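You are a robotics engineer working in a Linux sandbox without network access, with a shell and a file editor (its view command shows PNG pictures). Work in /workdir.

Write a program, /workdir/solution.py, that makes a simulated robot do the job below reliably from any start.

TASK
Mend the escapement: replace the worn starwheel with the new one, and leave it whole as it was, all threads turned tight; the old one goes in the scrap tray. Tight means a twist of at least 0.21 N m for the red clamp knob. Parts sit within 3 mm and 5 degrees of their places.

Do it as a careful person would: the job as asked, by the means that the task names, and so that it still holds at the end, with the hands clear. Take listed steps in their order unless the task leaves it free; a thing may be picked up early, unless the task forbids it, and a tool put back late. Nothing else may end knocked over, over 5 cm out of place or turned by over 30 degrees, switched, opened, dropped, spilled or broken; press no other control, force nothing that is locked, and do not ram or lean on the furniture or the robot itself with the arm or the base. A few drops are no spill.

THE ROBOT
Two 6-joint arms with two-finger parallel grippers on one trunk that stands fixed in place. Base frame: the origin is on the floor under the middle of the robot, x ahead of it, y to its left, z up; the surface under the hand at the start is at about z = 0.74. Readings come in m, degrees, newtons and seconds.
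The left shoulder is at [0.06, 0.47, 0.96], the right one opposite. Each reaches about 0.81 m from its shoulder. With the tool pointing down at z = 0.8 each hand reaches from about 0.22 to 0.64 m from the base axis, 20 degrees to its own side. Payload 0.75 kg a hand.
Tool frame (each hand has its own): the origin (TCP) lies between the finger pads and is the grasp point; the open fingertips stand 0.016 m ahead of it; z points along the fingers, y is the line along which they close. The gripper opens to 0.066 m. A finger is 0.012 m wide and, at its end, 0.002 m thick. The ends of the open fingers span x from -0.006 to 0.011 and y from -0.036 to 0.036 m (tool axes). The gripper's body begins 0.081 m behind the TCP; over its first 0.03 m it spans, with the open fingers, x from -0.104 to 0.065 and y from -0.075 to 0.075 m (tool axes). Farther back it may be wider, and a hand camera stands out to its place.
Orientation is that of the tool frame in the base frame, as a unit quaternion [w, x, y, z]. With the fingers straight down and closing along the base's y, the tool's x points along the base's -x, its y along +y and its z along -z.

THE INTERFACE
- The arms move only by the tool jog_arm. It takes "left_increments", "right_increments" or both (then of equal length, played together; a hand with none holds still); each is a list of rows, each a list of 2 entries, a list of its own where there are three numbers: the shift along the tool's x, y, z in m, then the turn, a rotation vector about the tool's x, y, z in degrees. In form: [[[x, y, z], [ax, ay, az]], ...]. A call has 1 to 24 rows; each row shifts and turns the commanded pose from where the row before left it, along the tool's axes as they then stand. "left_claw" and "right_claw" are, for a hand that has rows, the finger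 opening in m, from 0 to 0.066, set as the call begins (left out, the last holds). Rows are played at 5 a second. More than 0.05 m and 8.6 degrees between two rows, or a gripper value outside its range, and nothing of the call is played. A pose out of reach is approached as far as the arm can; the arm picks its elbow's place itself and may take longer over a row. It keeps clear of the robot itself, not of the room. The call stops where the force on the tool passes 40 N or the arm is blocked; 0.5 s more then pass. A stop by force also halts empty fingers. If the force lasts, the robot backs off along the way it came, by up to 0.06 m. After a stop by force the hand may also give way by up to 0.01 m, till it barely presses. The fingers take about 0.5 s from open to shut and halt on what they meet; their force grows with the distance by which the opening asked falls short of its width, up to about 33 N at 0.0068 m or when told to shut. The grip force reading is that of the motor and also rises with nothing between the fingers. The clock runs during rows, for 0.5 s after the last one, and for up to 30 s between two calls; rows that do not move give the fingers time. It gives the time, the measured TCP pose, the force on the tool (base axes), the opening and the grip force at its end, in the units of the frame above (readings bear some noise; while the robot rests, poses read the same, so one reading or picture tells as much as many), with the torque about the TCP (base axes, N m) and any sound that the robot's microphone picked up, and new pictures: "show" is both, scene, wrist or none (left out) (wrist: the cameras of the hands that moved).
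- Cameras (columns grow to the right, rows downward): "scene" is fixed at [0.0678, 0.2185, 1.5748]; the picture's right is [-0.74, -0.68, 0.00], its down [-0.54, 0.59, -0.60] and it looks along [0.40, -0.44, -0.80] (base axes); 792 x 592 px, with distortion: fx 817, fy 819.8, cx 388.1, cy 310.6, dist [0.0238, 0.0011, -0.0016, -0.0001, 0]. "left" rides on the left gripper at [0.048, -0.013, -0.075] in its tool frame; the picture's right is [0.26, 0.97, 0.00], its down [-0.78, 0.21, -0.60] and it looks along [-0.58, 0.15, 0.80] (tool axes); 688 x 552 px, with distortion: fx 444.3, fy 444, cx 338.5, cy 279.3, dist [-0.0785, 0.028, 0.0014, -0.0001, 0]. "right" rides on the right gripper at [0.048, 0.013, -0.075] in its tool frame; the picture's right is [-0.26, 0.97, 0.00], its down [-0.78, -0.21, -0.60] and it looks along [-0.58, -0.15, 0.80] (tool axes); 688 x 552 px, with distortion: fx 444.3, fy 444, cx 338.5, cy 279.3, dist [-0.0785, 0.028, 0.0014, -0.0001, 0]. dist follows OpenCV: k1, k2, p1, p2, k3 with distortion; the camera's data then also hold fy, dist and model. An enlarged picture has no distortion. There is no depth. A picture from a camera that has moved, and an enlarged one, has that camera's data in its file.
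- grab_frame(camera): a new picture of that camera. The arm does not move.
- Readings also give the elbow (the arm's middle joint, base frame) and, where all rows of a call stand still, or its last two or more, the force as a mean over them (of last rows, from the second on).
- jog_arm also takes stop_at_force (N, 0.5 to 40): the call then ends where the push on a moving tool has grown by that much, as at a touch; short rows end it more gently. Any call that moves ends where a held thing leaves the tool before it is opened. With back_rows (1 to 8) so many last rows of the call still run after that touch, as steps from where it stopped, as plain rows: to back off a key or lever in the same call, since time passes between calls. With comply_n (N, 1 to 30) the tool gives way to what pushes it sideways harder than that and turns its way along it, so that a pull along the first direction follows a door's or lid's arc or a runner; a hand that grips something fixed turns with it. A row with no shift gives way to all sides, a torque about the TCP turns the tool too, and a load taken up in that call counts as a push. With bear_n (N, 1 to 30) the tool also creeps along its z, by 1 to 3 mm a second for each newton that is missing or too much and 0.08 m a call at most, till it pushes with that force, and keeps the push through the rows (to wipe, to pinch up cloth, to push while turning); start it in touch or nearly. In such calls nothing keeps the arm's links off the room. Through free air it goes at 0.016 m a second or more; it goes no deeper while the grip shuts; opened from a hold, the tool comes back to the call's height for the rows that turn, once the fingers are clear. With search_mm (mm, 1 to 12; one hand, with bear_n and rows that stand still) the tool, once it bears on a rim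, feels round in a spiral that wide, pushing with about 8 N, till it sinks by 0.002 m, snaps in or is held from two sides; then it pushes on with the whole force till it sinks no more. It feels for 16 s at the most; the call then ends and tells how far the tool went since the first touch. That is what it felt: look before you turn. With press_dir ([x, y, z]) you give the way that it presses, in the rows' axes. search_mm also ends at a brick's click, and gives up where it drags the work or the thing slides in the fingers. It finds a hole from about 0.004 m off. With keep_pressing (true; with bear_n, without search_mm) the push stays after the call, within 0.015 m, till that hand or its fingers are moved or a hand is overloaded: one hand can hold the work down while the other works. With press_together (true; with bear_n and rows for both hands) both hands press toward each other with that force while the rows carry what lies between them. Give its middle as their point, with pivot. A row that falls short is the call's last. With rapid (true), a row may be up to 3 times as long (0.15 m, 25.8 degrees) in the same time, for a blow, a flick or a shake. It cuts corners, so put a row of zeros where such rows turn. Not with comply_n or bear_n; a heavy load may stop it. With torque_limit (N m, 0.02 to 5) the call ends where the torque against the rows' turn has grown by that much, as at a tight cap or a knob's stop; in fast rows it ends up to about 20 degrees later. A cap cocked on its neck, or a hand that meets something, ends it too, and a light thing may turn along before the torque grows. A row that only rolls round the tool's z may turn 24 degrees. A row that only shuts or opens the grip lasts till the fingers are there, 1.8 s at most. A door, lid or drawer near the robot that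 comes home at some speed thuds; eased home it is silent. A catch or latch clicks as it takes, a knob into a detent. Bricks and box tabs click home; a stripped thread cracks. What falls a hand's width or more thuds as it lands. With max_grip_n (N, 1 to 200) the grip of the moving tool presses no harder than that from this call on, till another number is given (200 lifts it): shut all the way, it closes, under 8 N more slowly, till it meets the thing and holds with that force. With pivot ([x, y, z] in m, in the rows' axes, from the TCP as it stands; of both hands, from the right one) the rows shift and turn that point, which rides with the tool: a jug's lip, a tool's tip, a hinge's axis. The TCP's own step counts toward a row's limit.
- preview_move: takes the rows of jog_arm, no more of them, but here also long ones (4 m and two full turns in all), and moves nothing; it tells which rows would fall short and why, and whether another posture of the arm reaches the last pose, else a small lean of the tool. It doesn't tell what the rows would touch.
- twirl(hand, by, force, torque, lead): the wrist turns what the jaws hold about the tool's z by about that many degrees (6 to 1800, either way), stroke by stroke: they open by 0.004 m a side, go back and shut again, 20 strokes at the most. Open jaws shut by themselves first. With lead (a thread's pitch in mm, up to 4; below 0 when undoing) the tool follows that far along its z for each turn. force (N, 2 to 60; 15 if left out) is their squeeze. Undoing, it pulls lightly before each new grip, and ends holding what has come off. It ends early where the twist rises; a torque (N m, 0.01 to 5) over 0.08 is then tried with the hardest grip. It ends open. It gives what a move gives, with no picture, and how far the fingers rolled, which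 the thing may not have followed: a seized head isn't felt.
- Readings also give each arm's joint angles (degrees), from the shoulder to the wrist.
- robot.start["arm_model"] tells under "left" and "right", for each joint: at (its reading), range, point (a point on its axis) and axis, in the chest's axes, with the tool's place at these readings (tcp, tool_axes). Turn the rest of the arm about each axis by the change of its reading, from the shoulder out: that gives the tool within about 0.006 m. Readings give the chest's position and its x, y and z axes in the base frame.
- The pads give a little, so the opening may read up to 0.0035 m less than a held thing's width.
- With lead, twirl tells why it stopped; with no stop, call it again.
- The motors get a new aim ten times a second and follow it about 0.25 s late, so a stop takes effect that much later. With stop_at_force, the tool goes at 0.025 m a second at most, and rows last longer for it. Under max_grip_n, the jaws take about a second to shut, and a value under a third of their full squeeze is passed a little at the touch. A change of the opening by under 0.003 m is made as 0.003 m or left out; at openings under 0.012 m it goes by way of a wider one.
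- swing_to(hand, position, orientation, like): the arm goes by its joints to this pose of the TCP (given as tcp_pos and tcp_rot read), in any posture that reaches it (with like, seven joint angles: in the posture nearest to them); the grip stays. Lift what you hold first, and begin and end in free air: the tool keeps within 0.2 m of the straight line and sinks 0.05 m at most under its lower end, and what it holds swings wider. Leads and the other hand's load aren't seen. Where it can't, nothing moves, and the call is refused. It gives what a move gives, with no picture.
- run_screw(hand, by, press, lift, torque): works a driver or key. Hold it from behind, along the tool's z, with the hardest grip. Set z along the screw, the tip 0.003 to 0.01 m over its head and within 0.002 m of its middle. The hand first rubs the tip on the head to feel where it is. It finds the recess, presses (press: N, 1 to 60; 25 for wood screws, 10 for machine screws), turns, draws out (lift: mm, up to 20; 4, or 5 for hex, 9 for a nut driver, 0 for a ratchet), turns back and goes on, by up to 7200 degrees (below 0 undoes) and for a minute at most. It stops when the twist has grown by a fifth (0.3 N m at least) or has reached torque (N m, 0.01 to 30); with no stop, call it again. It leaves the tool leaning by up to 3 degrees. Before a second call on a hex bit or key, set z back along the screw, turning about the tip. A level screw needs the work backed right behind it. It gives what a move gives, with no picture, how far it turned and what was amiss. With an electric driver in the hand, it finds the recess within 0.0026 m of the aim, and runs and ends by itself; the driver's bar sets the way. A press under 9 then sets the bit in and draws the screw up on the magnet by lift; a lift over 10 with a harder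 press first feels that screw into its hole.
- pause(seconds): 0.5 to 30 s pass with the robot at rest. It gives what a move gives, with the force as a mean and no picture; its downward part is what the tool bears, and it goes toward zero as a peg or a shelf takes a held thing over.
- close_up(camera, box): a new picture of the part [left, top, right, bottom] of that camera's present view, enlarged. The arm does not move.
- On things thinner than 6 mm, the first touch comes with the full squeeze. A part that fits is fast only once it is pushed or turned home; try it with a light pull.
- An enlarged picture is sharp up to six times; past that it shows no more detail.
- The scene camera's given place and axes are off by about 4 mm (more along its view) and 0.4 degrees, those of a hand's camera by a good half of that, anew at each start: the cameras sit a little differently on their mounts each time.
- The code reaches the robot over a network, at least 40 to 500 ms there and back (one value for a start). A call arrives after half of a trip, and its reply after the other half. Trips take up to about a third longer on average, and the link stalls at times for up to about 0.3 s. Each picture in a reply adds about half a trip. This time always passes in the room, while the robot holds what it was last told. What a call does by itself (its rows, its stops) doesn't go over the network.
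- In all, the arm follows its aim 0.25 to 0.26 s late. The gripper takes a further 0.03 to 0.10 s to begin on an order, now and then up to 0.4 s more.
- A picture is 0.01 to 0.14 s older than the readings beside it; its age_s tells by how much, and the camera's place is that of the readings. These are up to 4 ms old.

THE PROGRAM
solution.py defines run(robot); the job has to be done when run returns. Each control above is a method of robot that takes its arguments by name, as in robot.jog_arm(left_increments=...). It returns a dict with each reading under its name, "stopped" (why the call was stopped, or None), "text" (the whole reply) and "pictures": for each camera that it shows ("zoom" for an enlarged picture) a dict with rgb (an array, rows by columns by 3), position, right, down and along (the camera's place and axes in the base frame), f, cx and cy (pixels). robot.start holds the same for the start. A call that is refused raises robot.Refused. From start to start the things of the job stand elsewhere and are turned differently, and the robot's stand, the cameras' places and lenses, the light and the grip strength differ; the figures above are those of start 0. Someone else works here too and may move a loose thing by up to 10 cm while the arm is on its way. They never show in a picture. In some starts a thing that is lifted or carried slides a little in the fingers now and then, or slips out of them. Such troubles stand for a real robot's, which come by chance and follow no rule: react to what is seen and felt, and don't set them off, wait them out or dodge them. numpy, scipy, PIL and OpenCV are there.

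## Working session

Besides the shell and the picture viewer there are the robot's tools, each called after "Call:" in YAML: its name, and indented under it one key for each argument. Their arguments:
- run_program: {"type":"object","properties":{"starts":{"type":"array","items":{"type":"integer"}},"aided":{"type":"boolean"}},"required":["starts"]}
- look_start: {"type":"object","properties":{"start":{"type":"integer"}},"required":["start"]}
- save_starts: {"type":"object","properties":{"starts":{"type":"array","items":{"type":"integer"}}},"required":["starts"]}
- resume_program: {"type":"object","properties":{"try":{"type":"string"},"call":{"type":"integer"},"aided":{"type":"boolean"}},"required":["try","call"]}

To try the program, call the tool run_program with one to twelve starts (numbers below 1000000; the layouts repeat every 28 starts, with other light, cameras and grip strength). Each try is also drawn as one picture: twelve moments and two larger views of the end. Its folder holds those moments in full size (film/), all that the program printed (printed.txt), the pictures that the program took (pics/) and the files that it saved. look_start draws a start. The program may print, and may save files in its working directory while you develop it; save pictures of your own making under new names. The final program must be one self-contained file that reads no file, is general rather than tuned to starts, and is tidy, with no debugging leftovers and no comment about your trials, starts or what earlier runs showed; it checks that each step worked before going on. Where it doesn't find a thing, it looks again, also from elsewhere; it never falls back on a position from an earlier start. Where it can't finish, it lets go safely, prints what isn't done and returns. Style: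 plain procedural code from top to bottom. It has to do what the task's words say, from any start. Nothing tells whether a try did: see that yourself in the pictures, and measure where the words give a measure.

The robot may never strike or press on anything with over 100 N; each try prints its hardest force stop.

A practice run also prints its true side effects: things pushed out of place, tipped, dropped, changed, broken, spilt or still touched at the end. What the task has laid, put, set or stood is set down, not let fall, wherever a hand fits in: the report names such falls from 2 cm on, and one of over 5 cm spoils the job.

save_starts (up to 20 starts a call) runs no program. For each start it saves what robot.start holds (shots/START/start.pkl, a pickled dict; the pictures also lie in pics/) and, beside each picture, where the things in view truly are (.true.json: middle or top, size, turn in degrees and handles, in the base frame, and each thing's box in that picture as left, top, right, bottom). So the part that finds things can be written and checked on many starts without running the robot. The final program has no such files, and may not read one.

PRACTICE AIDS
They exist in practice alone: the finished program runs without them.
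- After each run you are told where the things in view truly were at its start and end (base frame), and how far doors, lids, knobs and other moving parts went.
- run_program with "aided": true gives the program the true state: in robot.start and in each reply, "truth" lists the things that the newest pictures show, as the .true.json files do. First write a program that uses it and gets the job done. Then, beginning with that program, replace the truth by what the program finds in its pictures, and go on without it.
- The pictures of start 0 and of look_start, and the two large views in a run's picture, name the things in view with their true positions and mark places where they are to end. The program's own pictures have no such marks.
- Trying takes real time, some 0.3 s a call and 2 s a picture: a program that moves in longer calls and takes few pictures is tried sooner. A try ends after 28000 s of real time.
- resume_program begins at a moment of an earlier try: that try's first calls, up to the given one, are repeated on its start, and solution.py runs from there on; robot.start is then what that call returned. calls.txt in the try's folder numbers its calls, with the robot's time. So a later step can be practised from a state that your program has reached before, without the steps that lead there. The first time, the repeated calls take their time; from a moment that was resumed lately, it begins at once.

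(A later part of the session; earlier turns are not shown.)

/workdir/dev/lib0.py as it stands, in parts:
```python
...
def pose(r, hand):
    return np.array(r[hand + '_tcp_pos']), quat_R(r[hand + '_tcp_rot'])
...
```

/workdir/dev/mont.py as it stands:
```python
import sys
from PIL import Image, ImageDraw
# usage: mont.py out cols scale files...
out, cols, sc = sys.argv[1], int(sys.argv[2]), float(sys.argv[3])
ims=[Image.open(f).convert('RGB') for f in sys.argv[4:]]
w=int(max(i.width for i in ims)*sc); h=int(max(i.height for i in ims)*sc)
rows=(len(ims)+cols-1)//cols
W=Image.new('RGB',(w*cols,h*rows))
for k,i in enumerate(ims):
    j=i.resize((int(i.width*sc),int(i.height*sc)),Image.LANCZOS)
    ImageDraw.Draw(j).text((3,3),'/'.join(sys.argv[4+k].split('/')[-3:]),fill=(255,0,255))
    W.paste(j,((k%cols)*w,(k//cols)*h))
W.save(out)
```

```bash
cd /workdir && cat > dev/vis.py <<'EOF'
import numpy as np
import cv2
from scipy.spatial.transform import Rotation

MM = 0.001

# ---------------------------------------------------------------- poses


def pose_of(pos=(0, 0, 0), rot=np.eye(3)):
    T = np.eye(4)
    T[:3, :3], T[:3, 3] = rot, pos
    return T


def turn(axis, degrees):
    return pose_of(rot=Rotation.from_euler(axis, degrees, degrees=True).as_matrix())


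def shift(x, y, z):
    return pose_of((x, y, z))


def inv(T):
    return pose_of(-T[:3, :3].T @ T[:3, 3], T[:3, :3].T)


def from_twist(v):
    return pose_of(v[:3], Rotation.from_rotvec(v[3:]).as_matrix())


def to_twist(T):
    return np.r_[T[:3, 3], Rotation.from_matrix(T[:3, :3]).as_rotvec()]


def carry(T, points):
    return np.asarray(points) @ T[:3, :3].T + T[:3, 3]


def unit(v):
    return v / (np.linalg.norm(v, axis=-1, keepdims=True) + 1e-12)

# ---------------------------------------------------------------- shapes


TONES = np.array([[-1 / 3, -1 / 3, -1 / 3], [1 / 3, 1 / 3, 1 / 3], [0.5, 0.5, -1], [1, -1, 0], [-1, 1, 0], [1, 0, -1]], np.float32)
DARK, LIGHT, YELLOW, RED, GREEN, ORANGE = range(6)


def circle(r, x=0.0, y=0.0, n=40):
    a = np.arange(n) * 2 * np.pi / n
    return np.c_[x + r * np.cos(a), y + r * np.sin(a)]


def box(a, b, cut=0.0, x=0.0, y=0.0):
    half = [(a, b - cut), (a - cut, b), (cut - a, b), (-a, b - cut)] if cut else [(a, b), (-a, b)]
    return np.vstack([half, -np.array(half)]) + (x, y)


def rim(outline, z, up, tone, pitch=2.0, crease=True):
    """Samples along a level outline (mm): point, tangent, the two faces' normals, tone, and whether it shows as a crease."""
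    rows = []
    for a, b in zip(outline, np.roll(outline, -1, 0)):
        t = unit(b - a)
        n = max(1, int(round(np.linalg.norm(b - a) / pitch)))
        for s in (np.arange(n) + 0.5) / n:
            rows.append([*(a + s * (b - a)) * MM, z * MM, *t, 0, 0, 0, up, t[1], -t[0], 0, tone, crease])
    return rows


def uprights(outline, z0, z1, tone, pitch=2.0):
    rows = []
    n = max(1, int(round((z1 - z0) / pitch)))
    for a, b, c in zip(np.roll(outline, 1, 0), outline, np.roll(outline, -1, 0)):
        s, t = unit(b - a), unit(c - b)
        if s[0] * t[1] - s[1] * t[0] > 0:
            rows += [[*b * MM, (z0 + (k + 0.5) / n * (z1 - z0)) * MM, 0, 0, 1, s[1], -s[0], 0, t[1], -t[0], 0, tone, 0] for k in range(n)]
    return rows


def prism(outline, z0, z1, tone, pitch=2.0):
    return rim(outline, z1, 1, tone, pitch) + rim(outline, z0, -1, tone, pitch) + uprights(outline, z0, z1, tone, pitch)


def solid(outline, z0, z1):
    """The planes round a convex prism (mm), for telling what it hides."""
    ring = cv2.convexHull(np.float32(outline))[:, 0].astype(float)
    ring = ring[::max(1, len(ring) // 16)]
    t = unit(np.roll(ring, -1, 0) - ring)
    n = np.c_[t[:, 1], -t[:, 0]]
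    sides = np.c_[n, np.zeros(len(n)), (n * ring).sum(1) * MM]
    return np.vstack([sides, [0, 0, 1, z1 * MM], [0, 0, -1, -z0 * MM]])


def shape(edges, solids):
    return {'edges': np.array(edges, float), 'solids': solids}

# ---------------------------------------------------------------- pictures


def project(pic, X):
    x, y = (X[:, :2] / np.maximum(X[:, 2:], 1e-3)).T
    k1, k2, p1, p2, k3 = pic.get('dist', np.zeros(5))
    r2 = np.minimum(x * x + y * y, 2.0)
    g = 1 + r2 * (k1 + r2 * (k2 + r2 * k3))
    u = x * g + 2 * p1 * x * y + p2 * (r2 + 2 * x * x)
    v = y * g + 2 * p2 * x * y + p1 * (r2 + 2 * y * y)
    return np.c_[pic['f'] * u + pic['cx'], pic.get('fy', pic['f']) * v + pic['cy']]


def rays(pic, uv):
    K = np.array([[pic['f'], 0, pic['cx']], [0, pic.get('fy', pic['f']), pic['cy']], [0, 0, 1.0]])
    xy = cv2.undistortPoints(np.asarray(uv, float).reshape(-1, 1, 2), K, np.asarray(pic.get('dist', np.zeros(5)), float))[:, 0]
    return np.c_[xy, np.ones(len(xy))]


def stated_pose(pic):
    return pose_of(pic['position'], Rotation.from_matrix(np.array([pic['right'], pic['down'], pic['along']]).T).as_matrix())


def hidden(X, body, T, grow):
    """Which points (camera frame) lie behind a body that stands at T, grown by a margin."""
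    eye, P = inv(T)[:3, 3], carry(inv(T), X)
    out = np.zeros(len(X), bool)
    for planes in body['solids']:
        room = planes[:, 3] + grow - planes[:, :3] @ eye
        rate = (P - eye) @ planes[:, :3].T
        s = room / np.where(np.abs(rate) < 1e-12, 1e-12, rate)
        out |= np.where(rate < 0, s, 0).max(1).clip(0) < np.where(rate >= 0, s, 1).min(1).clip(None, 1)
    return out


def seen_edges(pic, body, T, others, creases):
    """The body's edge samples that are in view: index, pixel, outward normal, tone (-1 for a crease)."""
    E, R = body['edges'], T[:3, :3]
    X = carry(T, E[:, :3])
    n1, n2 = E[:, 6:9] @ R.T, E[:, 9:12] @ R.T
    f1, f2 = (n1 * X).sum(1) < 0, (n2 * X).sum(1) < 0
    k = np.flatnonzero(((f1 != f2) | (f1 & f2 & (E[:, 13] > 0) & creases)) & (X[:, 2] > 0.02))
    uv = project(pic, X[k])
    h, w = pic['rgb'].shape[:2]
    k = k[(uv > 3).all(1) & (uv < (w - 4, h - 4)).all(1)]
    k = k[~hidden(X[k], body, T, -0.25 * MM)]
    for other, To, grow in others:
        k = k[~hidden(X[k], other, To, grow)]
    uv = project(pic, X[k])
    t = unit(project(pic, X[k] + 1e-4 * E[k, 3:6] @ R.T) - uv)
    n = np.c_[t[:, 1], -t[:, 0]]
    n *= np.where(((project(pic, X[k] + 1e-4 * (n1[k] + n2[k])) - uv) * n).sum(1) < 0, -1, 1)[:, None]
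    return k, uv, n, np.where(f1[k] != f2[k], E[k, 12], -1).astype(int)


def smooth(pic, sigma):
    if sigma not in pic:
        pic[sigma] = cv2.GaussianBlur(pic['rgb'].astype(np.float32), (0, 0), sigma)
    return pic[sigma]


def find_steps(pic, uv, n, tone, reach):
    """Along each normal, the offset (pixels) and strength of the best step in that edge's tone."""
    s = np.arange(-reach - 1.5, reach + 1.6, 0.5)
    at = (uv[:, None] + s[None, :, None] * n[:, None]).astype(np.float32)
    side = np.c_[n[:, 1], -n[:, 0]][:, None].astype(np.float32)
    strip = sum(cv2.remap(smooth(pic, 0.7), at + d * side, None, cv2.INTER_LINEAR, borderMode=cv2.BORDER_REPLICATE) for d in (-1, 0, 1)) / 3
    step = strip[:, :-4] - strip[:, 4:]
    g = np.where(tone[:, None] < 0, np.abs(step.mean(2)), (step * TONES[tone][:, None]).sum(2))
    peak = (g[:, 1:-1] >= g[:, :-2]) & (g[:, 1:-1] > g[:, 2:]) & (g[:, 1:-1] > 3)
    s = s[3:-3]
    merit = np.where(peak, np.sqrt(g[:, 1:-1].clip(0)) * np.exp(-0.5 * (s / reach) ** 2), 0)
    j, i = merit.argmax(1), np.arange(len(uv))
    a, b, c = g[i, j], g[i, j + 1], g[i, j + 2]
    return s[j] + 0.25 * ((a - c) / np.minimum(a - 2 * b + c, -1e-6)).clip(-1, 1), np.where(merit[i, j] > 0, b, 0)


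def fit(pic, body, T0, spread, others=(), reaches=(8, 5, 3, 2, 2)):
    """Pull a body's pose (camera frame) onto the picture's edges. spread: the guess's doubt along and about the body's axes.
    Gives the pose, the share of its outline that was found, and the number of samples that agree."""
    T, prior = T0, np.diag(1 / np.asarray(spread, float) ** 2)
    share, count = 0.0, 0
    for reach in reaches:
        k, uv, n, tone = seen_edges(pic, body, T, others, reach <= 3)
        if len(k) < 12:
            return T, 0.0, 0
        offset, strength = find_steps(pic, uv, n, tone, reach)
        goal, P = uv + offset[:, None] * n, body['edges'][k, :3]
        for cut in (1.5, 1.0, 0.7, 0.5):
            X = carry(T, P)
            miss = ((goal - project(pic, X)) * n).sum(1)
            g = (np.c_[n, -(n * X[:, :2]).sum(1) / X[:, 2]] * pic['f'] / X[:, 2:]) @ T[:3, :3]
            A = np.c_[g, np.cross(P, g)]
            w = np.minimum(strength / 15, 1) * (1 - np.minimum(np.abs(miss) / (cut * reach + 0.5), 1) ** 2) ** 2 / max(1, reach / 2) ** 2
            T = T @ from_twist(np.linalg.solve(A.T @ (A * w[:, None]) + prior, A.T @ (w * miss) - prior @ to_twist(inv(T0) @ T)))
        good = (np.abs(miss) < 1.0) & (strength > 5)
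        share, count = good[tone >= 0].sum() / max(1, (tone >= 0).sum()), int(good.sum())
    return T, share, count


def sweep(pic, body, T0, others, span, yaws=(0,)):
    """Try the body's outline at all shifts within span pixels and at these yaws; gives the best pose."""
    img = cv2.resize(smooth(pic, 2.0), None, fx=1 / 3, fy=1 / 3, interpolation=cv2.INTER_AREA)
    m = int(span / 3) + 1
    grads = np.stack([cv2.Sobel(img, -1, 1, 0), cv2.Sobel(img, -1, 0, 1)], -1) / 8
    grads = np.pad(np.einsum('yxcd,tc->tyxd', grads, TONES), ((0, 0), (m, m + 1), (m, m + 1), (0, 0)))
    best, found = -np.inf, T0
    for yaw in yaws:
        T = T0 @ turn('z', yaw)
        k, uv, n, tone = seen_edges(pic, body, T, others, False)
        score = np.zeros((2 * m + 1, 2 * m + 1))
        for (u, v), normal, t in zip(np.round((uv - 1) / 3).astype(int), n, tone):
            score += np.tanh(-(grads[t, v:v + 2 * m + 1, u:u + 2 * m + 1] @ normal) / 8)
        if len(k) and score.max() / np.sqrt(len(k)) > best:
            best = score.max() / np.sqrt(len(k))
            move = (np.array(np.unravel_index(score.argmax(), score.shape))[::-1] - m) * 3
            a, b = unit(rays(pic, [uv.mean(0), uv.mean(0) + move]))
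            found = from_twist(np.r_[0, 0, 0, np.cross(a, b)]) @ T
    return found
EOF
cat > dev/dbg.py <<'EOF'
import json, pickle
from PIL import Image
def load(path):
    path=path if path.startswith('/') else '/workdir/'+path
    p=json.load(open(path+'.json')); p['rgb']=np.array(Image.open(path+'.png').convert('RGB')); return p
def overlay(pic, items, scale=2, crop=None, others=()):
    img=cv2.resize(pic['rgb'],None,fx=scale,fy=scale,interpolation=cv2.INTER_CUBIC)
    for body,T in items:
        oth=[(b,t,0.0) for b,t in items if b is not body]+list(others)
        k,uv,n,tone=seen_edges(pic,body,T,oth,True)
        if not len(k): continue
        off,st=find_steps(pic,uv,n,tone,2)
        for (u,v),o,s in zip(uv,off,st):
            c=(0,255,0) if abs(o)<1 and s>5 else (255,0,255)
            cv2.circle(img,(int(round(((u+.5)*scale-.5)*16)),int(round(((v+.5)*scale-.5)*16))),16,c,-1,cv2.LINE_AA,4)
    if crop: img=img[int(crop[1]*scale):int(crop[3]*scale),int(crop[0]*scale):int(crop[2]*scale)]
    return img
def save(imgs,cols=2,path='/tmp/a.png'):
    h=max(i.shape[0] for i in imgs); w=max(i.shape[1] for i in imgs); rows=(len(imgs)+cols-1)//cols
    W=np.zeros((rows*h,cols*w,3),np.uint8)
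    for k,i in enumerate(imgs): W[k//cols*h:k//cols*h+i.shape[0],k%cols*w:k%cols*w+i.shape[1]]=i
    Image.fromarray(W).save(path)
def tw(T):
    v=to_twist(T); return np.round(np.r_[v[:3]*1000,np.degrees(v[3:])],2)
np.set_printoptions(precision=2,suppress=True,linewidth=200)
EOF
cat > /tmp/t.py <<'EOF'
exec(open('/workdir/dev/vis.py').read()); exec(open('/workdir/dev/dbg.py').read())
import glob,time
plate=box(54.3,79); hs=box(40,61,3.6); g=box(25,56,4)
r1=box(22,2,x=62,y=6.7); r2=box(22,2,x=62,y=-6.7)
M=shape(prism(plate,0,7,DARK,3)+prism(hs,7,34,LIGHT,3)+prism(g,34,45,YELLOW,3)+rim(circle(16)[::-1],45,1,YELLOW), [solid(plate,0,7),solid(hs,7,34),solid(g,34,45),solid(circle(15,0,-44),45,69),solid(circle(11),45,56),solid(box(22,9,x=62),7,34)])
W=shift(.44,-.03,.74); ims=[]
for f in sorted(glob.glob('/workdir/runs/004_start0/pics/*right.png'))[1:]:
    pic=load(f[:-4]); C=stated_pose(pic); T0=inv(C)@W
    t=time.time()
    T=sweep(pic,M,T0,(),40,(-3,0,3))
    T,sh,c=fit(pic,M,T,[.01]*3+[.1]*3,reaches=(12,8,5,3,2,2))
    Ct=W@inv(T)
    tool=pose_of([0.048,0.013,-0.075],Rotation.from_matrix(np.array([[-0.26,0.97,0],[-0.78,-0.21,-0.60],[-0.58,-0.15,0.8]]).T).as_matrix())
    a=C@inv(tool); b=Ct@inv(tool)
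    print(f[-13:-10],round(sh,2),c,(a[:3,3]-W[:3,3])*1000,(b[:3,3]-a[:3,3])*1000,tw(b@inv(a))[3:],round(time.time()-t,2))
    if f[-13:-10] in('004','077'): ims.append(overlay(pic,[(M,T)],2,(100,0,600,330)))
save(ims,1)
EOF
python3 /tmp/t.py
```

```text
002 0.53 288 [-32.52 -20.98 213.09] [-2.19 -0.41 -0.85] [ 0.28 -0.02 -1.61] 0.15
004 0.5 252 [-25.33 -10.71 125.7 ] [-3.59  0.83  2.71] [-0.5  -0.52 -1.89] 0.09
010 0.38 204 [-25.46 -10.53 121.81] [-2.47  0.25  0.77] [-0.04 -0.13 -1.78] 0.1
013 0.5 248 [-24.08  -9.53 121.89] [-3.42  0.51  2.39] [-0.35 -0.54 -1.81] 0.09
015 0.49 196 [-19.74  -9.94 121.22] [-13.24   1.12  -0.44] [-0.35 -5.47 -1.85] 0.1
018 0.51 195 [-17.2  -10.51 121.34] [-12.85   0.74  -0.03] [-0.21 -5.23 -1.8 ] 0.12
020 0.49 189 [-17.62 -11.28 119.85] [-12.84   1.04  -0.18] [-0.34 -5.29 -1.82] 0.09
023 0.48 236 [-20.74 -13.24 113.83] [-3.37  0.47  2.5 ] [-0.43 -0.59 -1.82] 0.14
025 0.46 234 [-23.53 -13.39 109.81] [-3.47  0.02  2.6 ] [-0.36 -0.52 -1.82] 0.09
028 0.42 255 [-27.43 -14.21 106.11] [-1.48 -0.31  0.33] [ 0.36  0.49 -1.7 ] 0.09
030 0.42 257 [-28.26 -11.15 109.55] [-1.25 -0.66  0.35] [ 0.46  0.49 -1.69] 0.11
033 0.46 252 [-27.6   -7.52 116.04] [-2.88 -3.79  1.65] [ 2.07 -0.31 -1.33] 0.09
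035 0.45 253 [-27.37  -3.56 120.62] [-2.84 -4.53  1.76] [ 2.22 -0.16 -1.29] 0.1
038 0.47 260 [-26.73  -0.44 120.44] [-3.02 -4.43  1.98] [ 2.15 -0.22 -1.32] 0.09
040 0.45 251 [-27.46  -1.67 118.15] [-3.1 -4.2  2. ] [ 2.17 -0.19 -1.28] 0.1
043 0.43 239 [-30.37  -5.38 109.95] [-2.8  -4.04  1.63] [ 2.08 -0.34 -1.32] 0.09
045 0.44 220 [-31.07  -8.49 106.44] [-2.91 -3.55  1.26] [ 1.95 -0.5  -1.39] 0.13
048 0.46 241 [-30.98 -11.49 106.64] [-1.93 -0.41  0.23] [ 0.39  0.18 -1.73] 0.1
050 0.41 248 [-30.45 -11.98 107.56] [-1.74 -0.84  0.4 ] [ 0.46  0.34 -1.69] 0.09
053 0.44 257 [-31.01 -13.   110.35] [-1.84 -0.66  0.32] [ 0.42  0.24 -1.73] 0.12
055 0.4 256 [-31.25 -13.29 111.95] [-1.58 -0.68  0.34] [ 0.39  0.4  -1.68] 0.1
058 0.44 269 [-31.04 -13.41 114.46] [-1.66 -0.45  0.34] [ 0.39  0.35 -1.71] 0.09
060 0.45 271 [-30.64 -12.67 115.53] [-1.6  -0.67  0.29] [ 0.37  0.33 -1.69] 0.09
063 0.41 256 [-29.99 -11.94 116.23] [-1.27 -0.71  0.23] [ 0.38  0.54 -1.68] 0.09
065 0.46 262 [-28.82 -11.1  115.78] [-3.7   1.04  2.74] [-0.64 -0.52 -1.96] 0.1
068 0.4 253 [-29.32 -11.59 114.08] [-1.47 -0.59  0.32] [ 0.42  0.5  -1.69] 0.09
069 0.52 202 [-19.25 -10.38 140.4 ] [-14.22   0.77  -0.03] [-0.1  -5.09 -1.81] 0.09
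070 0.61 229 [-19.11 -11.05 137.45] [-0.82  2.12  5.  ] [ 0.67  1.27 -1.52] 0.08
072 0.71 163 [-19.97 -11.32 138.64] [-3.45 -3.77  2.42] [ 2.51 -0.9  -1.87] 0.07
073 0.79 191 [-19.68 -11.02 138.43] [-2.38  2.77  3.13] [ 0.54 -0.99 -1.77] 0.07
074 0.79 194 [-17.63 -12.01 138.43] [-2.6   3.03  2.98] [ 0.45 -0.97 -1.73] 0.07
076 0.6 221 [-18.03 -12.64 136.1 ] [0.79 0.81 0.82] [ 0.19  1.25 -1.79] 0.08
077 0.66 194 [-17.64 -12.51 135.72] [0.39 4.28 2.58] [-1.74  0.04 -1.86] 0.08
079 0.68 210 [-17.97 -12.1  135.7 ] [0.08 5.09 3.59] [-2.1  -0.53 -1.27] 0.11
080 0.5 285 [-15.97 -12.26 140.46] [-1.23 -1.05 -0.51] [ 0.41 -0.06 -1.78] 0.1
```

View /tmp/a.png

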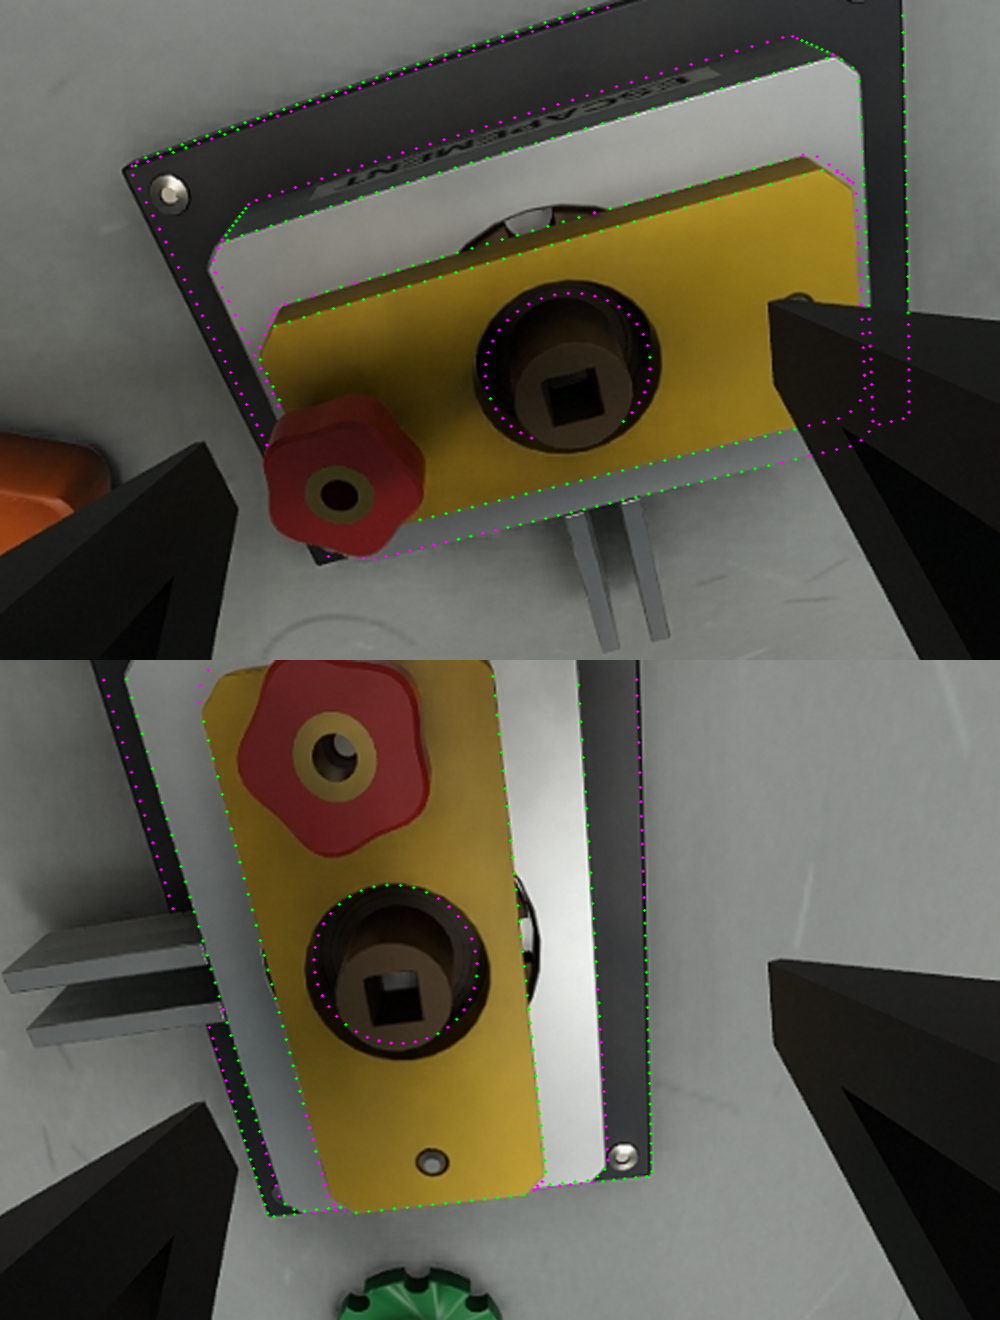

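```bash
cd /workdir && cat > dev/arm0.py <<'EOF'

JOINTS = [0, 1, 3, 4, 5, 6]
DEG = np.pi / 180
DOWN = pose_of(rot=np.diag([-1.0, 1.0, -1.0]))
STILL = [[0, 0, 0], [0, 0, 0]]


def make_arm(robot, hand):
    model, start = robot.start['arm_model'][hand], robot.start
    chest = pose_of(start['chest position'], np.array(start['chest axes']).T)
    arm = {'robot': robot, 'hand': hand, 'at': np.array(model['at'])[JOINTS] * DEG, 'range': np.array(model['range'])[JOINTS] * DEG,
           'point': carry(chest, np.array(model['point'])[JOINTS]), 'axis': unit(np.array(model['axis'])[JOINTS] @ chest[:3, :3].T),
           'home': chest @ pose_of(model['tcp'], Rotation.from_matrix(np.array(model['tool_axes']).T).as_matrix()),
           'offset': np.zeros(6), 'band': np.c_[np.zeros(6), [0.2, 0.9, 0.4, 0.3, 0.2, 0.2]] * DEG,
           'doubt': np.array([np.diag([1.0, 0.1]) * DEG ** 2] * 6)}
    take_reading(arm, start)
    arm['aim'] = forward(arm, arm['q'])[0]
    return arm


def forward(arm, q):
    T, axes, points = np.eye(4), [], []
    for axis, point, angle in zip(arm['axis'], arm['point'], q - arm['at']):
        axes.append(T[:3, :3] @ axis)
        points.append(carry(T, point))
        R = cv2.Rodrigues(axis * angle)[0]
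        T = T @ pose_of(point - R @ point, R)
    T = T @ arm['home']
    return T, np.vstack([np.cross(axes, T[:3, 3] - np.array(points)).T, np.transpose(axes)])


def gap_between(T, goal):
    return np.r_[goal[:3, 3] - T[:3, 3], cv2.Rodrigues(goal[:3, :3] @ T[:3, :3].T)[0][:, 0]]


def inverse(arm, goal, q):
    for _ in range(40):
        T, J = forward(arm, q)
        step = np.linalg.solve(J.T @ J + 1e-6 * np.eye(6), J.T @ gap_between(T, goal))
        q = q + step * min(1, 0.4 / (np.abs(step).max() + 1e-12))
        q[2] = max(q[2], arm['range'][2, 0] + 3 * DEG)
        if np.abs(step).max() < 1e-5:
            break
    return q


def take_reading(arm, reply):
    hand = arm['hand']
    q = np.array(reply[hand + '_joint angles'])[JOINTS] * DEG
    T, J = forward(arm, q)
    arm['q'] = q + np.linalg.pinv(J[:3]) @ (reply[hand + '_tcp_pos'] - T[:3, 3])
    arm['gap'], arm['reply'] = reply[hand + '_finger_gap'], reply
    if hand in reply.get('pictures', {}):
        arm['pic'] = reply['pictures'][hand]


def tool(arm):
    return forward(arm, arm['q'] + arm['offset'])[0]


def play(arm, aims, claw=None, still=0, **options):
    rows, T = [], arm['aim']
    for aim in aims:
        v = to_twist(inv(T) @ aim)
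        n = int(max(np.linalg.norm(v[:3]) / 0.048, np.linalg.norm(v[3:]) / (8.4 * DEG))) + 1
        for k in range(n):
            part = from_twist(v * k / n)
            step = to_twist(inv(part) @ from_twist(v * (k + 1) / n))
            rows.append([step[:3].tolist(), (step[3:] / DEG).tolist()])
        T = aim
    rows += [STILL] * still
    if claw is not None:
        options[arm['hand'] + '_claw'] = float(claw)
    show = options.pop('show', 'none')
    for k in range(0, len(rows), 24):
        last = k + 24 >= len(rows)
        reply = arm['robot'].jog_arm(**{arm['hand'] + '_increments': rows[k:k + 24]}, show=show if last else 'none', **options)
        take_reading(arm, reply)
        if reply['stopped']:
            arm['aim'] = forward(arm, arm['q'])[0]
            arm['doubt'][:, 0, 0] += DEG ** 2
            return False
    arm['aim'] = T
    return True


def move(arm, goal, pace=0.03, learn=True, **options):
    start = tool(arm)
    way = gap_between(start, goal)
    n = int(max(np.linalg.norm(way[:3]) / pace, np.linalg.norm(way[3:]) / (7 * DEG))) + 1
    qs = [arm['q'] + arm['offset']]
    for k in range(1, n + 1):
        qs.append(inverse(arm, pose_of(start[:3, 3] + way[:3] * k / n, cv2.Rodrigues(way[3:] * k / n)[0] @ start[:3, :3]), qs[-1]))
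    qs = np.array(qs) - arm['offset']
    sides = np.sign(np.diff(qs, axis=0)) * (np.abs(np.diff(qs, axis=0)) > 0.03 * DEG / n)
    orders = qs[1:] + arm['band'][:, 0] + sides * arm['band'][:, 1]
    done = play(arm, [forward(arm, q)[0] for q in orders], **options)
    if done and learn:
        arm['doubt'][:, 0, 0] += (0.03 * DEG) ** 2 + (2 * DEG * np.linalg.norm(way[:3])) ** 2
        arm['doubt'][:, 1, 1] += (0.02 * DEG) ** 2
        for j in np.flatnonzero(sides[-1]):
            h, P = np.array([1, sides[-1, j]]), arm['doubt'][j]
            gain = P @ h / (h @ P @ h + (0.06 * DEG) ** 2)
            arm['band'][j] += gain * (qs[-1, j] - arm['q'][j])
            arm['doubt'][j] = P - np.outer(gain, h @ P)
        arm['band'][:, 1] = arm['band'][:, 1].clip(0, 1.6 * DEG)
    return done


def settle(arm, goal, within=0.6 * MM, tries=5, **options):
    for _ in range(tries):
        move(arm, goal, **options)
        miss = gap_between(tool(arm), goal)
        print('   miss', np.round(miss[:3] / MM, 1), np.round(miss[3:] / DEG, 1), 'mid', np.round(arm['band'][:, 0] / DEG, 2), 'half', np.round(arm['band'][:, 1] / DEG, 2))
        if np.linalg.norm(miss[:3]) < within:
            return True
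    return False


def at(x, y, z, yaw=0, lean=0):
    return shift(x, y, z) @ turn('z', yaw) @ turn('y', lean) @ DOWN
EOF
cat dev/vis.py dev/arm0.py > solution.py && cat >> solution.py <<'EOF'
import pickle
np.set_printoptions(precision=2,suppress=True,linewidth=200)
def run(robot):
    L, R = make_arm(robot, 'left'), make_arm(robot, 'right')
    def say(a, tag):
        r = a['reply']; h = a['hand']
        print(tag, r['time'], r[h+'_tcp_pos'], r[h+'_joint angles'], 'F', r[h+'_force'], r[h+'_wrist_torque'], r[h+'_finger_gap'], r[h+'_grip_force'], r['stopped'], [l for l in r['text'].split('\n') if not l.startswith(('left', 'right', 'chest', 'time'))])
    def zoom(a, P, half):
        pic = a['pic']; u, v = project(pic, carry(inv(stated_pose(pic)), [P]))[0]
        u = int(np.clip(u, half*1.25, 688-half*1.25)); v = int(np.clip(v, half, 552-half))
        robot.close_up(camera=a['hand'], box=[int(u-half*1.25), v-half, int(u+half*1.25), v+half])
    move(L, at(0.36, 0.2, 0.95))
    move(L, at(0.44, 0.11, 0.83), show='wrist'); zoom(L, [.46,.106,.755], 110)
    for g in (0.05, 0.03, 0.015, 0.0, 0.066):
        play(L, [], claw=g, still=4, show='wrist'); say(L, 'gap')
    move(L, at(0.44, 0.125, 0.80, 0, -35), show='wrist'); zoom(L, [.46,.106,.755], 110)
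    move(L, at(0.44, 0.125, 0.9))
    move(L, at(0.33, 0.3, 1.0))
    R['offset'][5] = 1.7 * DEG
    move(R, at(0.40, -0.1, 0.93))
    settle(R, at(0.42, -0.074, 0.86), show='wrist'); zoom(R, [.44,-.074,.80], 80)
    settle(R, at(0.41, -0.06, 0.85, 30), show='wrist')
    settle(R, at(0.4415, -0.074, 0.84), claw=0.05, show='wrist')
    settle(R, at(0.4415, -0.074, 0.807), show='wrist'); say(R, 'at knob')
    play(R, [], claw=0.0, still=4, show='both'); say(R, 'gripped')
    for k in range(6):
        r = robot.twirl(hand='right', by=-720, lead=-1.0, force=25)
        take_reading(R, r); say(R, 'twirl')
        robot.grab_frame(camera='right')
        print([t for t in robot.grab_frame(camera='scene')['truth'] if 'knob' in t['name']])
        if r['right_grip_force'] > 5: break
EOF
```

```text
(no output)
```

Call:
run_program:
  starts: [0]
  aided: true

```text
start 0: the program ran to its end; ended at 491 s after 49 calls; force stops 0; side effects: none; picture: runs/005_start0/film.png
truly, at the start (base frame, m): new starwheel middle [0.46, 0.106, 0.755], turned -98.0 degrees; yellow guard middle [0.44, -0.03, 0.779], turned -90.0 degrees; red clamp knob middle [0.44, -0.074, 0.797], turned -90.0 degrees; worn starwheel middle [0.44, -0.03, 0.781], turned -90.0 degrees; scrap top [0.462, -0.225, 0.744], turned -118.0 degrees; scrap tray middle [0.462, -0.225, 0.754], turned -118.0 degrees; blue gripper unit middle [0.529, -0.515, 0.765], turned 98.0 degrees; black star knob middle [0.62, -0.515, 0.75], turned -90.0 degrees; leaflet middle [0.744, -0.121, 0.873], turned -76.0 degrees; blue gripper unit middle [0.531, -0.615, 0.765], turned -82.0 degrees; red clamp bar middle [0.62, -0.61, 0.746], turned -95.0 degrees
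truly, at the end (base frame, m): new starwheel middle [0.46, 0.106, 0.755], turned -98.0 degrees; yellow guard middle [0.44, -0.03, 0.78], turned -90.0 degrees; red clamp knob middle [0.44, -0.074, 0.803], turned -35.0 degrees; worn starwheel middle [0.44, -0.03, 0.781], turned -90.0 degrees; scrap top [0.462, -0.225, 0.744], turned -118.0 degrees; scrap tray middle [0.462, -0.225, 0.754], turned -118.0 degrees; leaflet middle [0.744, -0.121, 0.873], turned -76.0 degrees
11] half [0.2  1.05 0.35 0.16 0.11 0.08]
   miss [ 0.5 -0.4 -2.1] [-0.  -0.   0.1] mid [ 0.01 -0.97  0.71  0.33 -0.36 -0.14] half [0.19 1.01 0.36 0.17 0.15 0.06]
   miss [0.4 1.6 0.8] [ 0.4  0.1 -0. ] mid [-0.   -0.93  0.6   0.44 -0.34 -0.17] half [0.2  1.04 0.3  0.12 0.14 0.08]
at knob 46.1 [0.4411, -0.0756, 0.8062] [46.1, 49.7, 0.0, 60.3, -0.3, 70.2, 44.4] F [0.0, -0.2, 0.8] [-0.07, 0.11, 0.0] 0.0499 0.0 None []
gripped 48.1 [0.4405, -0.0747, 0.8044] [46.2, 49.7, 0.0, 60.6, -0.3, 69.7, 44.5] F [-0.9, -0.6, 3.0] [0.15, -0.08, -0.03] 0.0273 33.4 None []
twirl 113.5 [0.4394, -0.0751, 0.8107] [46.3, 50.1, 0.0, 58.7, -0.4, 72.6, -154.1] F [2.4, 3.1, 0.0] [-0.05, 0.11, 0.0] 0.0427 0.0 None ['fingers rolled: -500.0', 'strokes: 7']
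[{'name': 'red clamp knob', 'centre': [0.44, -0.074, 0.798], 'size': [0.029, 0.029, 0.024], 'yaw': 49.0, 'tilt': 0, 'foot_top_z': [0.786, 0.81]}]
twirl 185.5 [0.4392, -0.0746, 0.8138] [46.5, 50.2, 0.0, 57.9, -0.9, 73.6, -152.2] F [0.7, 0.8, -0.1] [0.0, 0.08, 0.01] 0.0647 0.0 None ['fingers rolled: -720.0', 'strokes: 5']
[{'name': 'red clamp knob', 'centre': [0.44, -0.074, 0.8], 'size': [0.029, 0.029, 0.024], 'yaw': 49.0, 'tilt': 0, 'foot_top_z': [0.788, 0.812]}]
twirl 260.1 [0.4397, -0.0752, 0.8125] [46.7, 50.5, 0.0, 57.6, -1.7, 73.9, -150.4] F [-0.7, -2.4, 4.7] [0.23, -0.01, 0.06] 0.0651 0.2 None ['fingers rolled: -540.0', 'strokes: 4']
[{'name': 'red clamp knob', 'centre': [0.44, -0.074, 0.802], 'size': [0.029, 0.029, 0.024], 'yaw': -130.0, 'tilt': 0, 'foot_top_z': [0.79, 0.814]}]
twirl 335.7 [0.4405, -0.0741, 0.8124] [46.7, 51.1, 0.0, 56.4, -1.7, 74.8, -147.3] F [1.9, 2.4, -1.0] [0.0, 0.06, 0.02] 0.0429 0.1 None ['fingers rolled: -541.0', 'strokes: 6']
[{'name': 'red clamp knob', 'centre': [0.44, -0.074, 0.803], 'size': [0.029, 0.029, 0.024], 'yaw': 54.0, 'tilt': 0, 'foot_top_z': [0.791, 0.815]}]
twirl 416.4 [0.4411, -0.0733, 0.8106] [46.9, 52.0, 0.0, 55.0, -2.1, 75.9, -37.2] F [1.4, 1.5, 0.1] [-0.02, 0.13, 0.02] 0.066 0.2 None ['fingers rolled: -597.0', 'strokes: 6']
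[{'name': 'red clamp knob', 'centre': [0.44, -0.074, 0.803], 'size': [0.029, 0.029, 0.024], 'yaw': -81.0, 'tilt': 0, 'foot_top_z': [0.791, 0.815]}]
twirl 490.0 [0.4409, -0.0741, 0.818] [47.0, 51.3, 0.0, 54.8, -2.5, 76.8, -146.6] F [2.5, 2.7, 0.7] [-0.04, 0.08, 0.01] 0.0422 0.0 None ['fingers rolled: -436.0', 'strokes: 8']
[{'name': 'red clamp knob', 'centre': [0.44, -0.074, 0.803], 'size': [0.029, 0.029, 0.024], 'yaw': -35.0, 'tilt': 0, 'foot_top_z': [0.791, 0.815]}]
```

```bash
cd /workdir && ls runs; cat runs/*5_start0/printed.txt | cut -c1-600 | head -28; ls runs/*5_start0/pics/*.png | xargs -n1 basename | tr '\n' ' '
```

```text
003_start0
004_start0
005_start0
gap 6.5 [0.4389, 0.113, 0.8279] [43.4, 42.0, 0.0, 70.7, -0.3, 67.6, 43.1] F [-3.6, 3.7, 0.8] [-0.04, -0.11, -0.01] 0.0499 0.0 None []
gap 8.5 [0.4391, 0.1128, 0.8277] [43.4, 42.0, 0.0, 70.6, -0.3, 67.7, 43.1] F [-3.8, 3.3, 0.4] [-0.04, -0.05, -0.01] 0.0299 0.0 None []
gap 10.5 [0.4396, 0.1131, 0.8273] [43.4, 42.1, 0.0, 70.6, -0.5, 67.7, 43.3] F [-3.2, 3.6, 0.5] [-0.04, -0.12, 0.01] 0.015 0.1 None []
gap 12.6 [0.4396, 0.113, 0.8272] [43.4, 42.1, 0.0, 70.5, -0.5, 67.7, 43.3] F [-2.2, 1.5, -0.3] [-0.03, -0.05, 0.0] 0.0 25.8 None []
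gap 14.7 [0.4395, 0.113, 0.8271] [43.4, 42.2, 0.0, 70.5, -0.5, 67.7, 43.3] F [-1.9, 2.9, 0.0] [0.01, -0.04, -0.03] 0.066 0.1 None []
   miss [-2.5  2.1  1.4] [ 0.3 -0.3  0.3] mid [-0.14 -0.83  0.59  0.44 -0.23 -0.17] half [0.02 0.85 0.38 0.28 0.45 0.18]
   miss [-2.5  1.7  3.1] [-0.  -0.2  0.4] mid [ 0.03 -1.02  0.63  0.38 -0.17 -0.14] half [0.18 1.04 0.42 0.24 0.4  0.19]
   miss [ 0.9  2.1 -1.8] [ 0.4  0.1 -0.1] mid [ 0.02 -0.88  0.5   0.54 -0.28 -0.15] half [0.17 0.93 0.31 0.09 0.3  0.18]
   miss [ 0.2  0.6 -0.9] [ 0.1  0.1 -0.1] mid [ 0.01 -0.83  0.46  0.58 -0.31 -0.12] half [0.18 0.98 0.34 0.12 0.32 0.15]
   miss [-0.9 -1.3 -0.8] [-0.3  0.2  0.2] mid [ 0.01 -0.83  0.52  0.56 -0.26 -0.16] half [0.18 0.97 0.3  0.11 0.29 0.12]
   miss [-1.  -0.4 -0.2] [-0.2  0.1  0. ] mid [ 0.05 -0.85  0.56  0.53 -0.19 -0.13] half [0.19 0.97 0.29 0.12 0.27 0.1 ]
   miss [ 0.7  1.1 -0.3] [ 0.4 -0.3  0. ] mid [ 0.05 -0.87  0.63  0.53 -0.43 -0.15] half [0.19 0.98 0.34 0.12 0.1  0.1 ]
   miss [0.1 0.3 0.3] [0. 0. 0.] mid [ 0.05 -0.85  0.58  0.53 -0.39 -0.16] half [0.19 0.97 0.31 0.12 0.08 0.1 ]
   miss [-0.1  0.   1. ] [ 0.  -0.1  0.1] mid [ 0.07 -0.97  0.68  0.49 -0.46 -0.22] half [0.19 0.94 0.28 0.11 0.06 0.09]
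   miss [-0.1  0.   0.6] [ 0.1 -0.2 -0.1] mid [ 0.09 -1.06  0.81  0.46 -0.57 -0.17] half [0.2  0.99 0.35 0.13 0.12 0.07]
   miss [-0.2 -0.1 -0.2] [ 0.  -0.1 -0.1] mid [ 0.1  -1.11  0.91  0.43 -0.66 -0.13] half [0.2  1.02 0.4  0.14 0.17 0.09]
   miss [ 1.1 -0.6  0.9] [-0.3  0.2  0. ] mid [ 0.04 -0.96  0.51  0.4  -0.23 -0.19] half [0.19 1.06 0.34 0.15 0.1  0.08]
   miss [ 0.  -0.6  0.5] [-0.  -0.  -0.1] mid [ 0.03 -1.02  0.59  0.38 -0.25 -0.15] half [0.2  1.04 0.29 0.15 0.09 0.05]
   miss [-1.  -0.5 -1.1] [-0.2  0.1 -0. ] mid [ 0.03 -1.03  0.69  0.35 -0.28 -0.11] half [0.2  1.05 0.35 0.16 0.11 0.08]
   miss [ 0.5 -0.4 -2.1] [-0.  -0.   0.1] mid [ 0.01 -0.97  0.71  0.33 -0.36 -0.14] half [0.19 1.01 0.36 0.17 0.15 0.06]
   miss [0.4 1.6 0.8] [ 0.4  0.1 -0. ] mid [-0.   -0.93  0.6   0.44 -0.34 -0.17] half [0.2  1.04 0.3  0.12 0.14 0.08]
at knob 46.1 [0.4411, -0.0756, 0.8062] [46.1, 49.7, 0.0, 60.3, -0.3, 70.2, 44.4] F [0.0, -0.2, 0.8] [-0.07, 0.11, 0.0] 0.0499 0.0 None []
gripped 48.1 [0.4405, -0.0747, 0.8044] [46.2, 49.7, 0.0, 60.6, -0.3, 69.7, 44.5] F [-0.9, -0.6, 3.0] [0.15, -0.08, -0.03] 0.0273 33.4 None []
twirl 113.5 [0.4394, -0.0751, 0.8107] [46.3, 50.1, 0.0, 58.7, -0.4, 72.6, -154.1] F [2.4, 3.1, 0.0] [-0.05, 0.11, 0.0] 0.0427 0.0 None ['fingers rolled: -500.0', 'strokes: 7']
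[{'name': 'red clamp knob', 'centre': [0.44, -0.074, 0.798], 'size': [0.029, 0.029, 0.024], 'yaw': 49.0, 'tilt': 0, 'foot_top_z': [0.786, 0.81]}]
twirl 185.5 [0.4392, -0.0746, 0.8138] [46.5, 50.2, 0.0, 57.9, -0.9, 73.6, -152.2] F [0.7, 0.8, -0.1] [0.0, 0.08, 0.01] 0.0647 0.0 None ['fingers rolled: -720.0', 'strokes: 5']
[{'name': 'red clamp knob', 'centre': [0.44, -0.074, 0.8], 'size': [0.029, 0.029, 0.024], 'yaw': 49.0, 'tilt': 0, 'foot_top_z': [0.788, 0.812]}]
twirl 260.1 [0.4397, -0.0752, 0.8125] [46.7, 50.5, 0.0, 57.6, -1.7, 73.9, -150.4] F [-0.7, -2.4, 4.7] [0.23, -0.01, 0.06] 0.0651 0.2 None ['fingers rolled: -540.0', 'strokes: 4']
000_left.png 000_right.png 000_scene.png 002_left.png 003_zoom.png 004_left.png 006_left.png 007_left.png 008_left.png 010_left.png 011_left.png 012_zoom.png 017_right.png 019_right.png 020_right.png 021_right.png 022_right.png 023_zoom.png 025_right.png 026_right.png 027_right.png 028_right.png 030_right.png 031_right.png 032_right.png 033_right.png 035_right.png 036_right.png 037_right.png 038_right.png 038_scene.png 041_right.png 042_scene.png 045_right.png 046_scene.png 049_right.png 050_scene.png 053_right.png 054_scene.png 057_right.png 058_scene.png 061_right.png 062_scene.png 
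```

```bash
cd /workdir/runs/005_start0/pics && python3 /workdir/dev/mont.py /tmp/a.png 2 1 003_zoom.png 012_zoom.png 023_zoom.png 038_right.png 008_left.png 061_right.png
```

```text
(no output)
```

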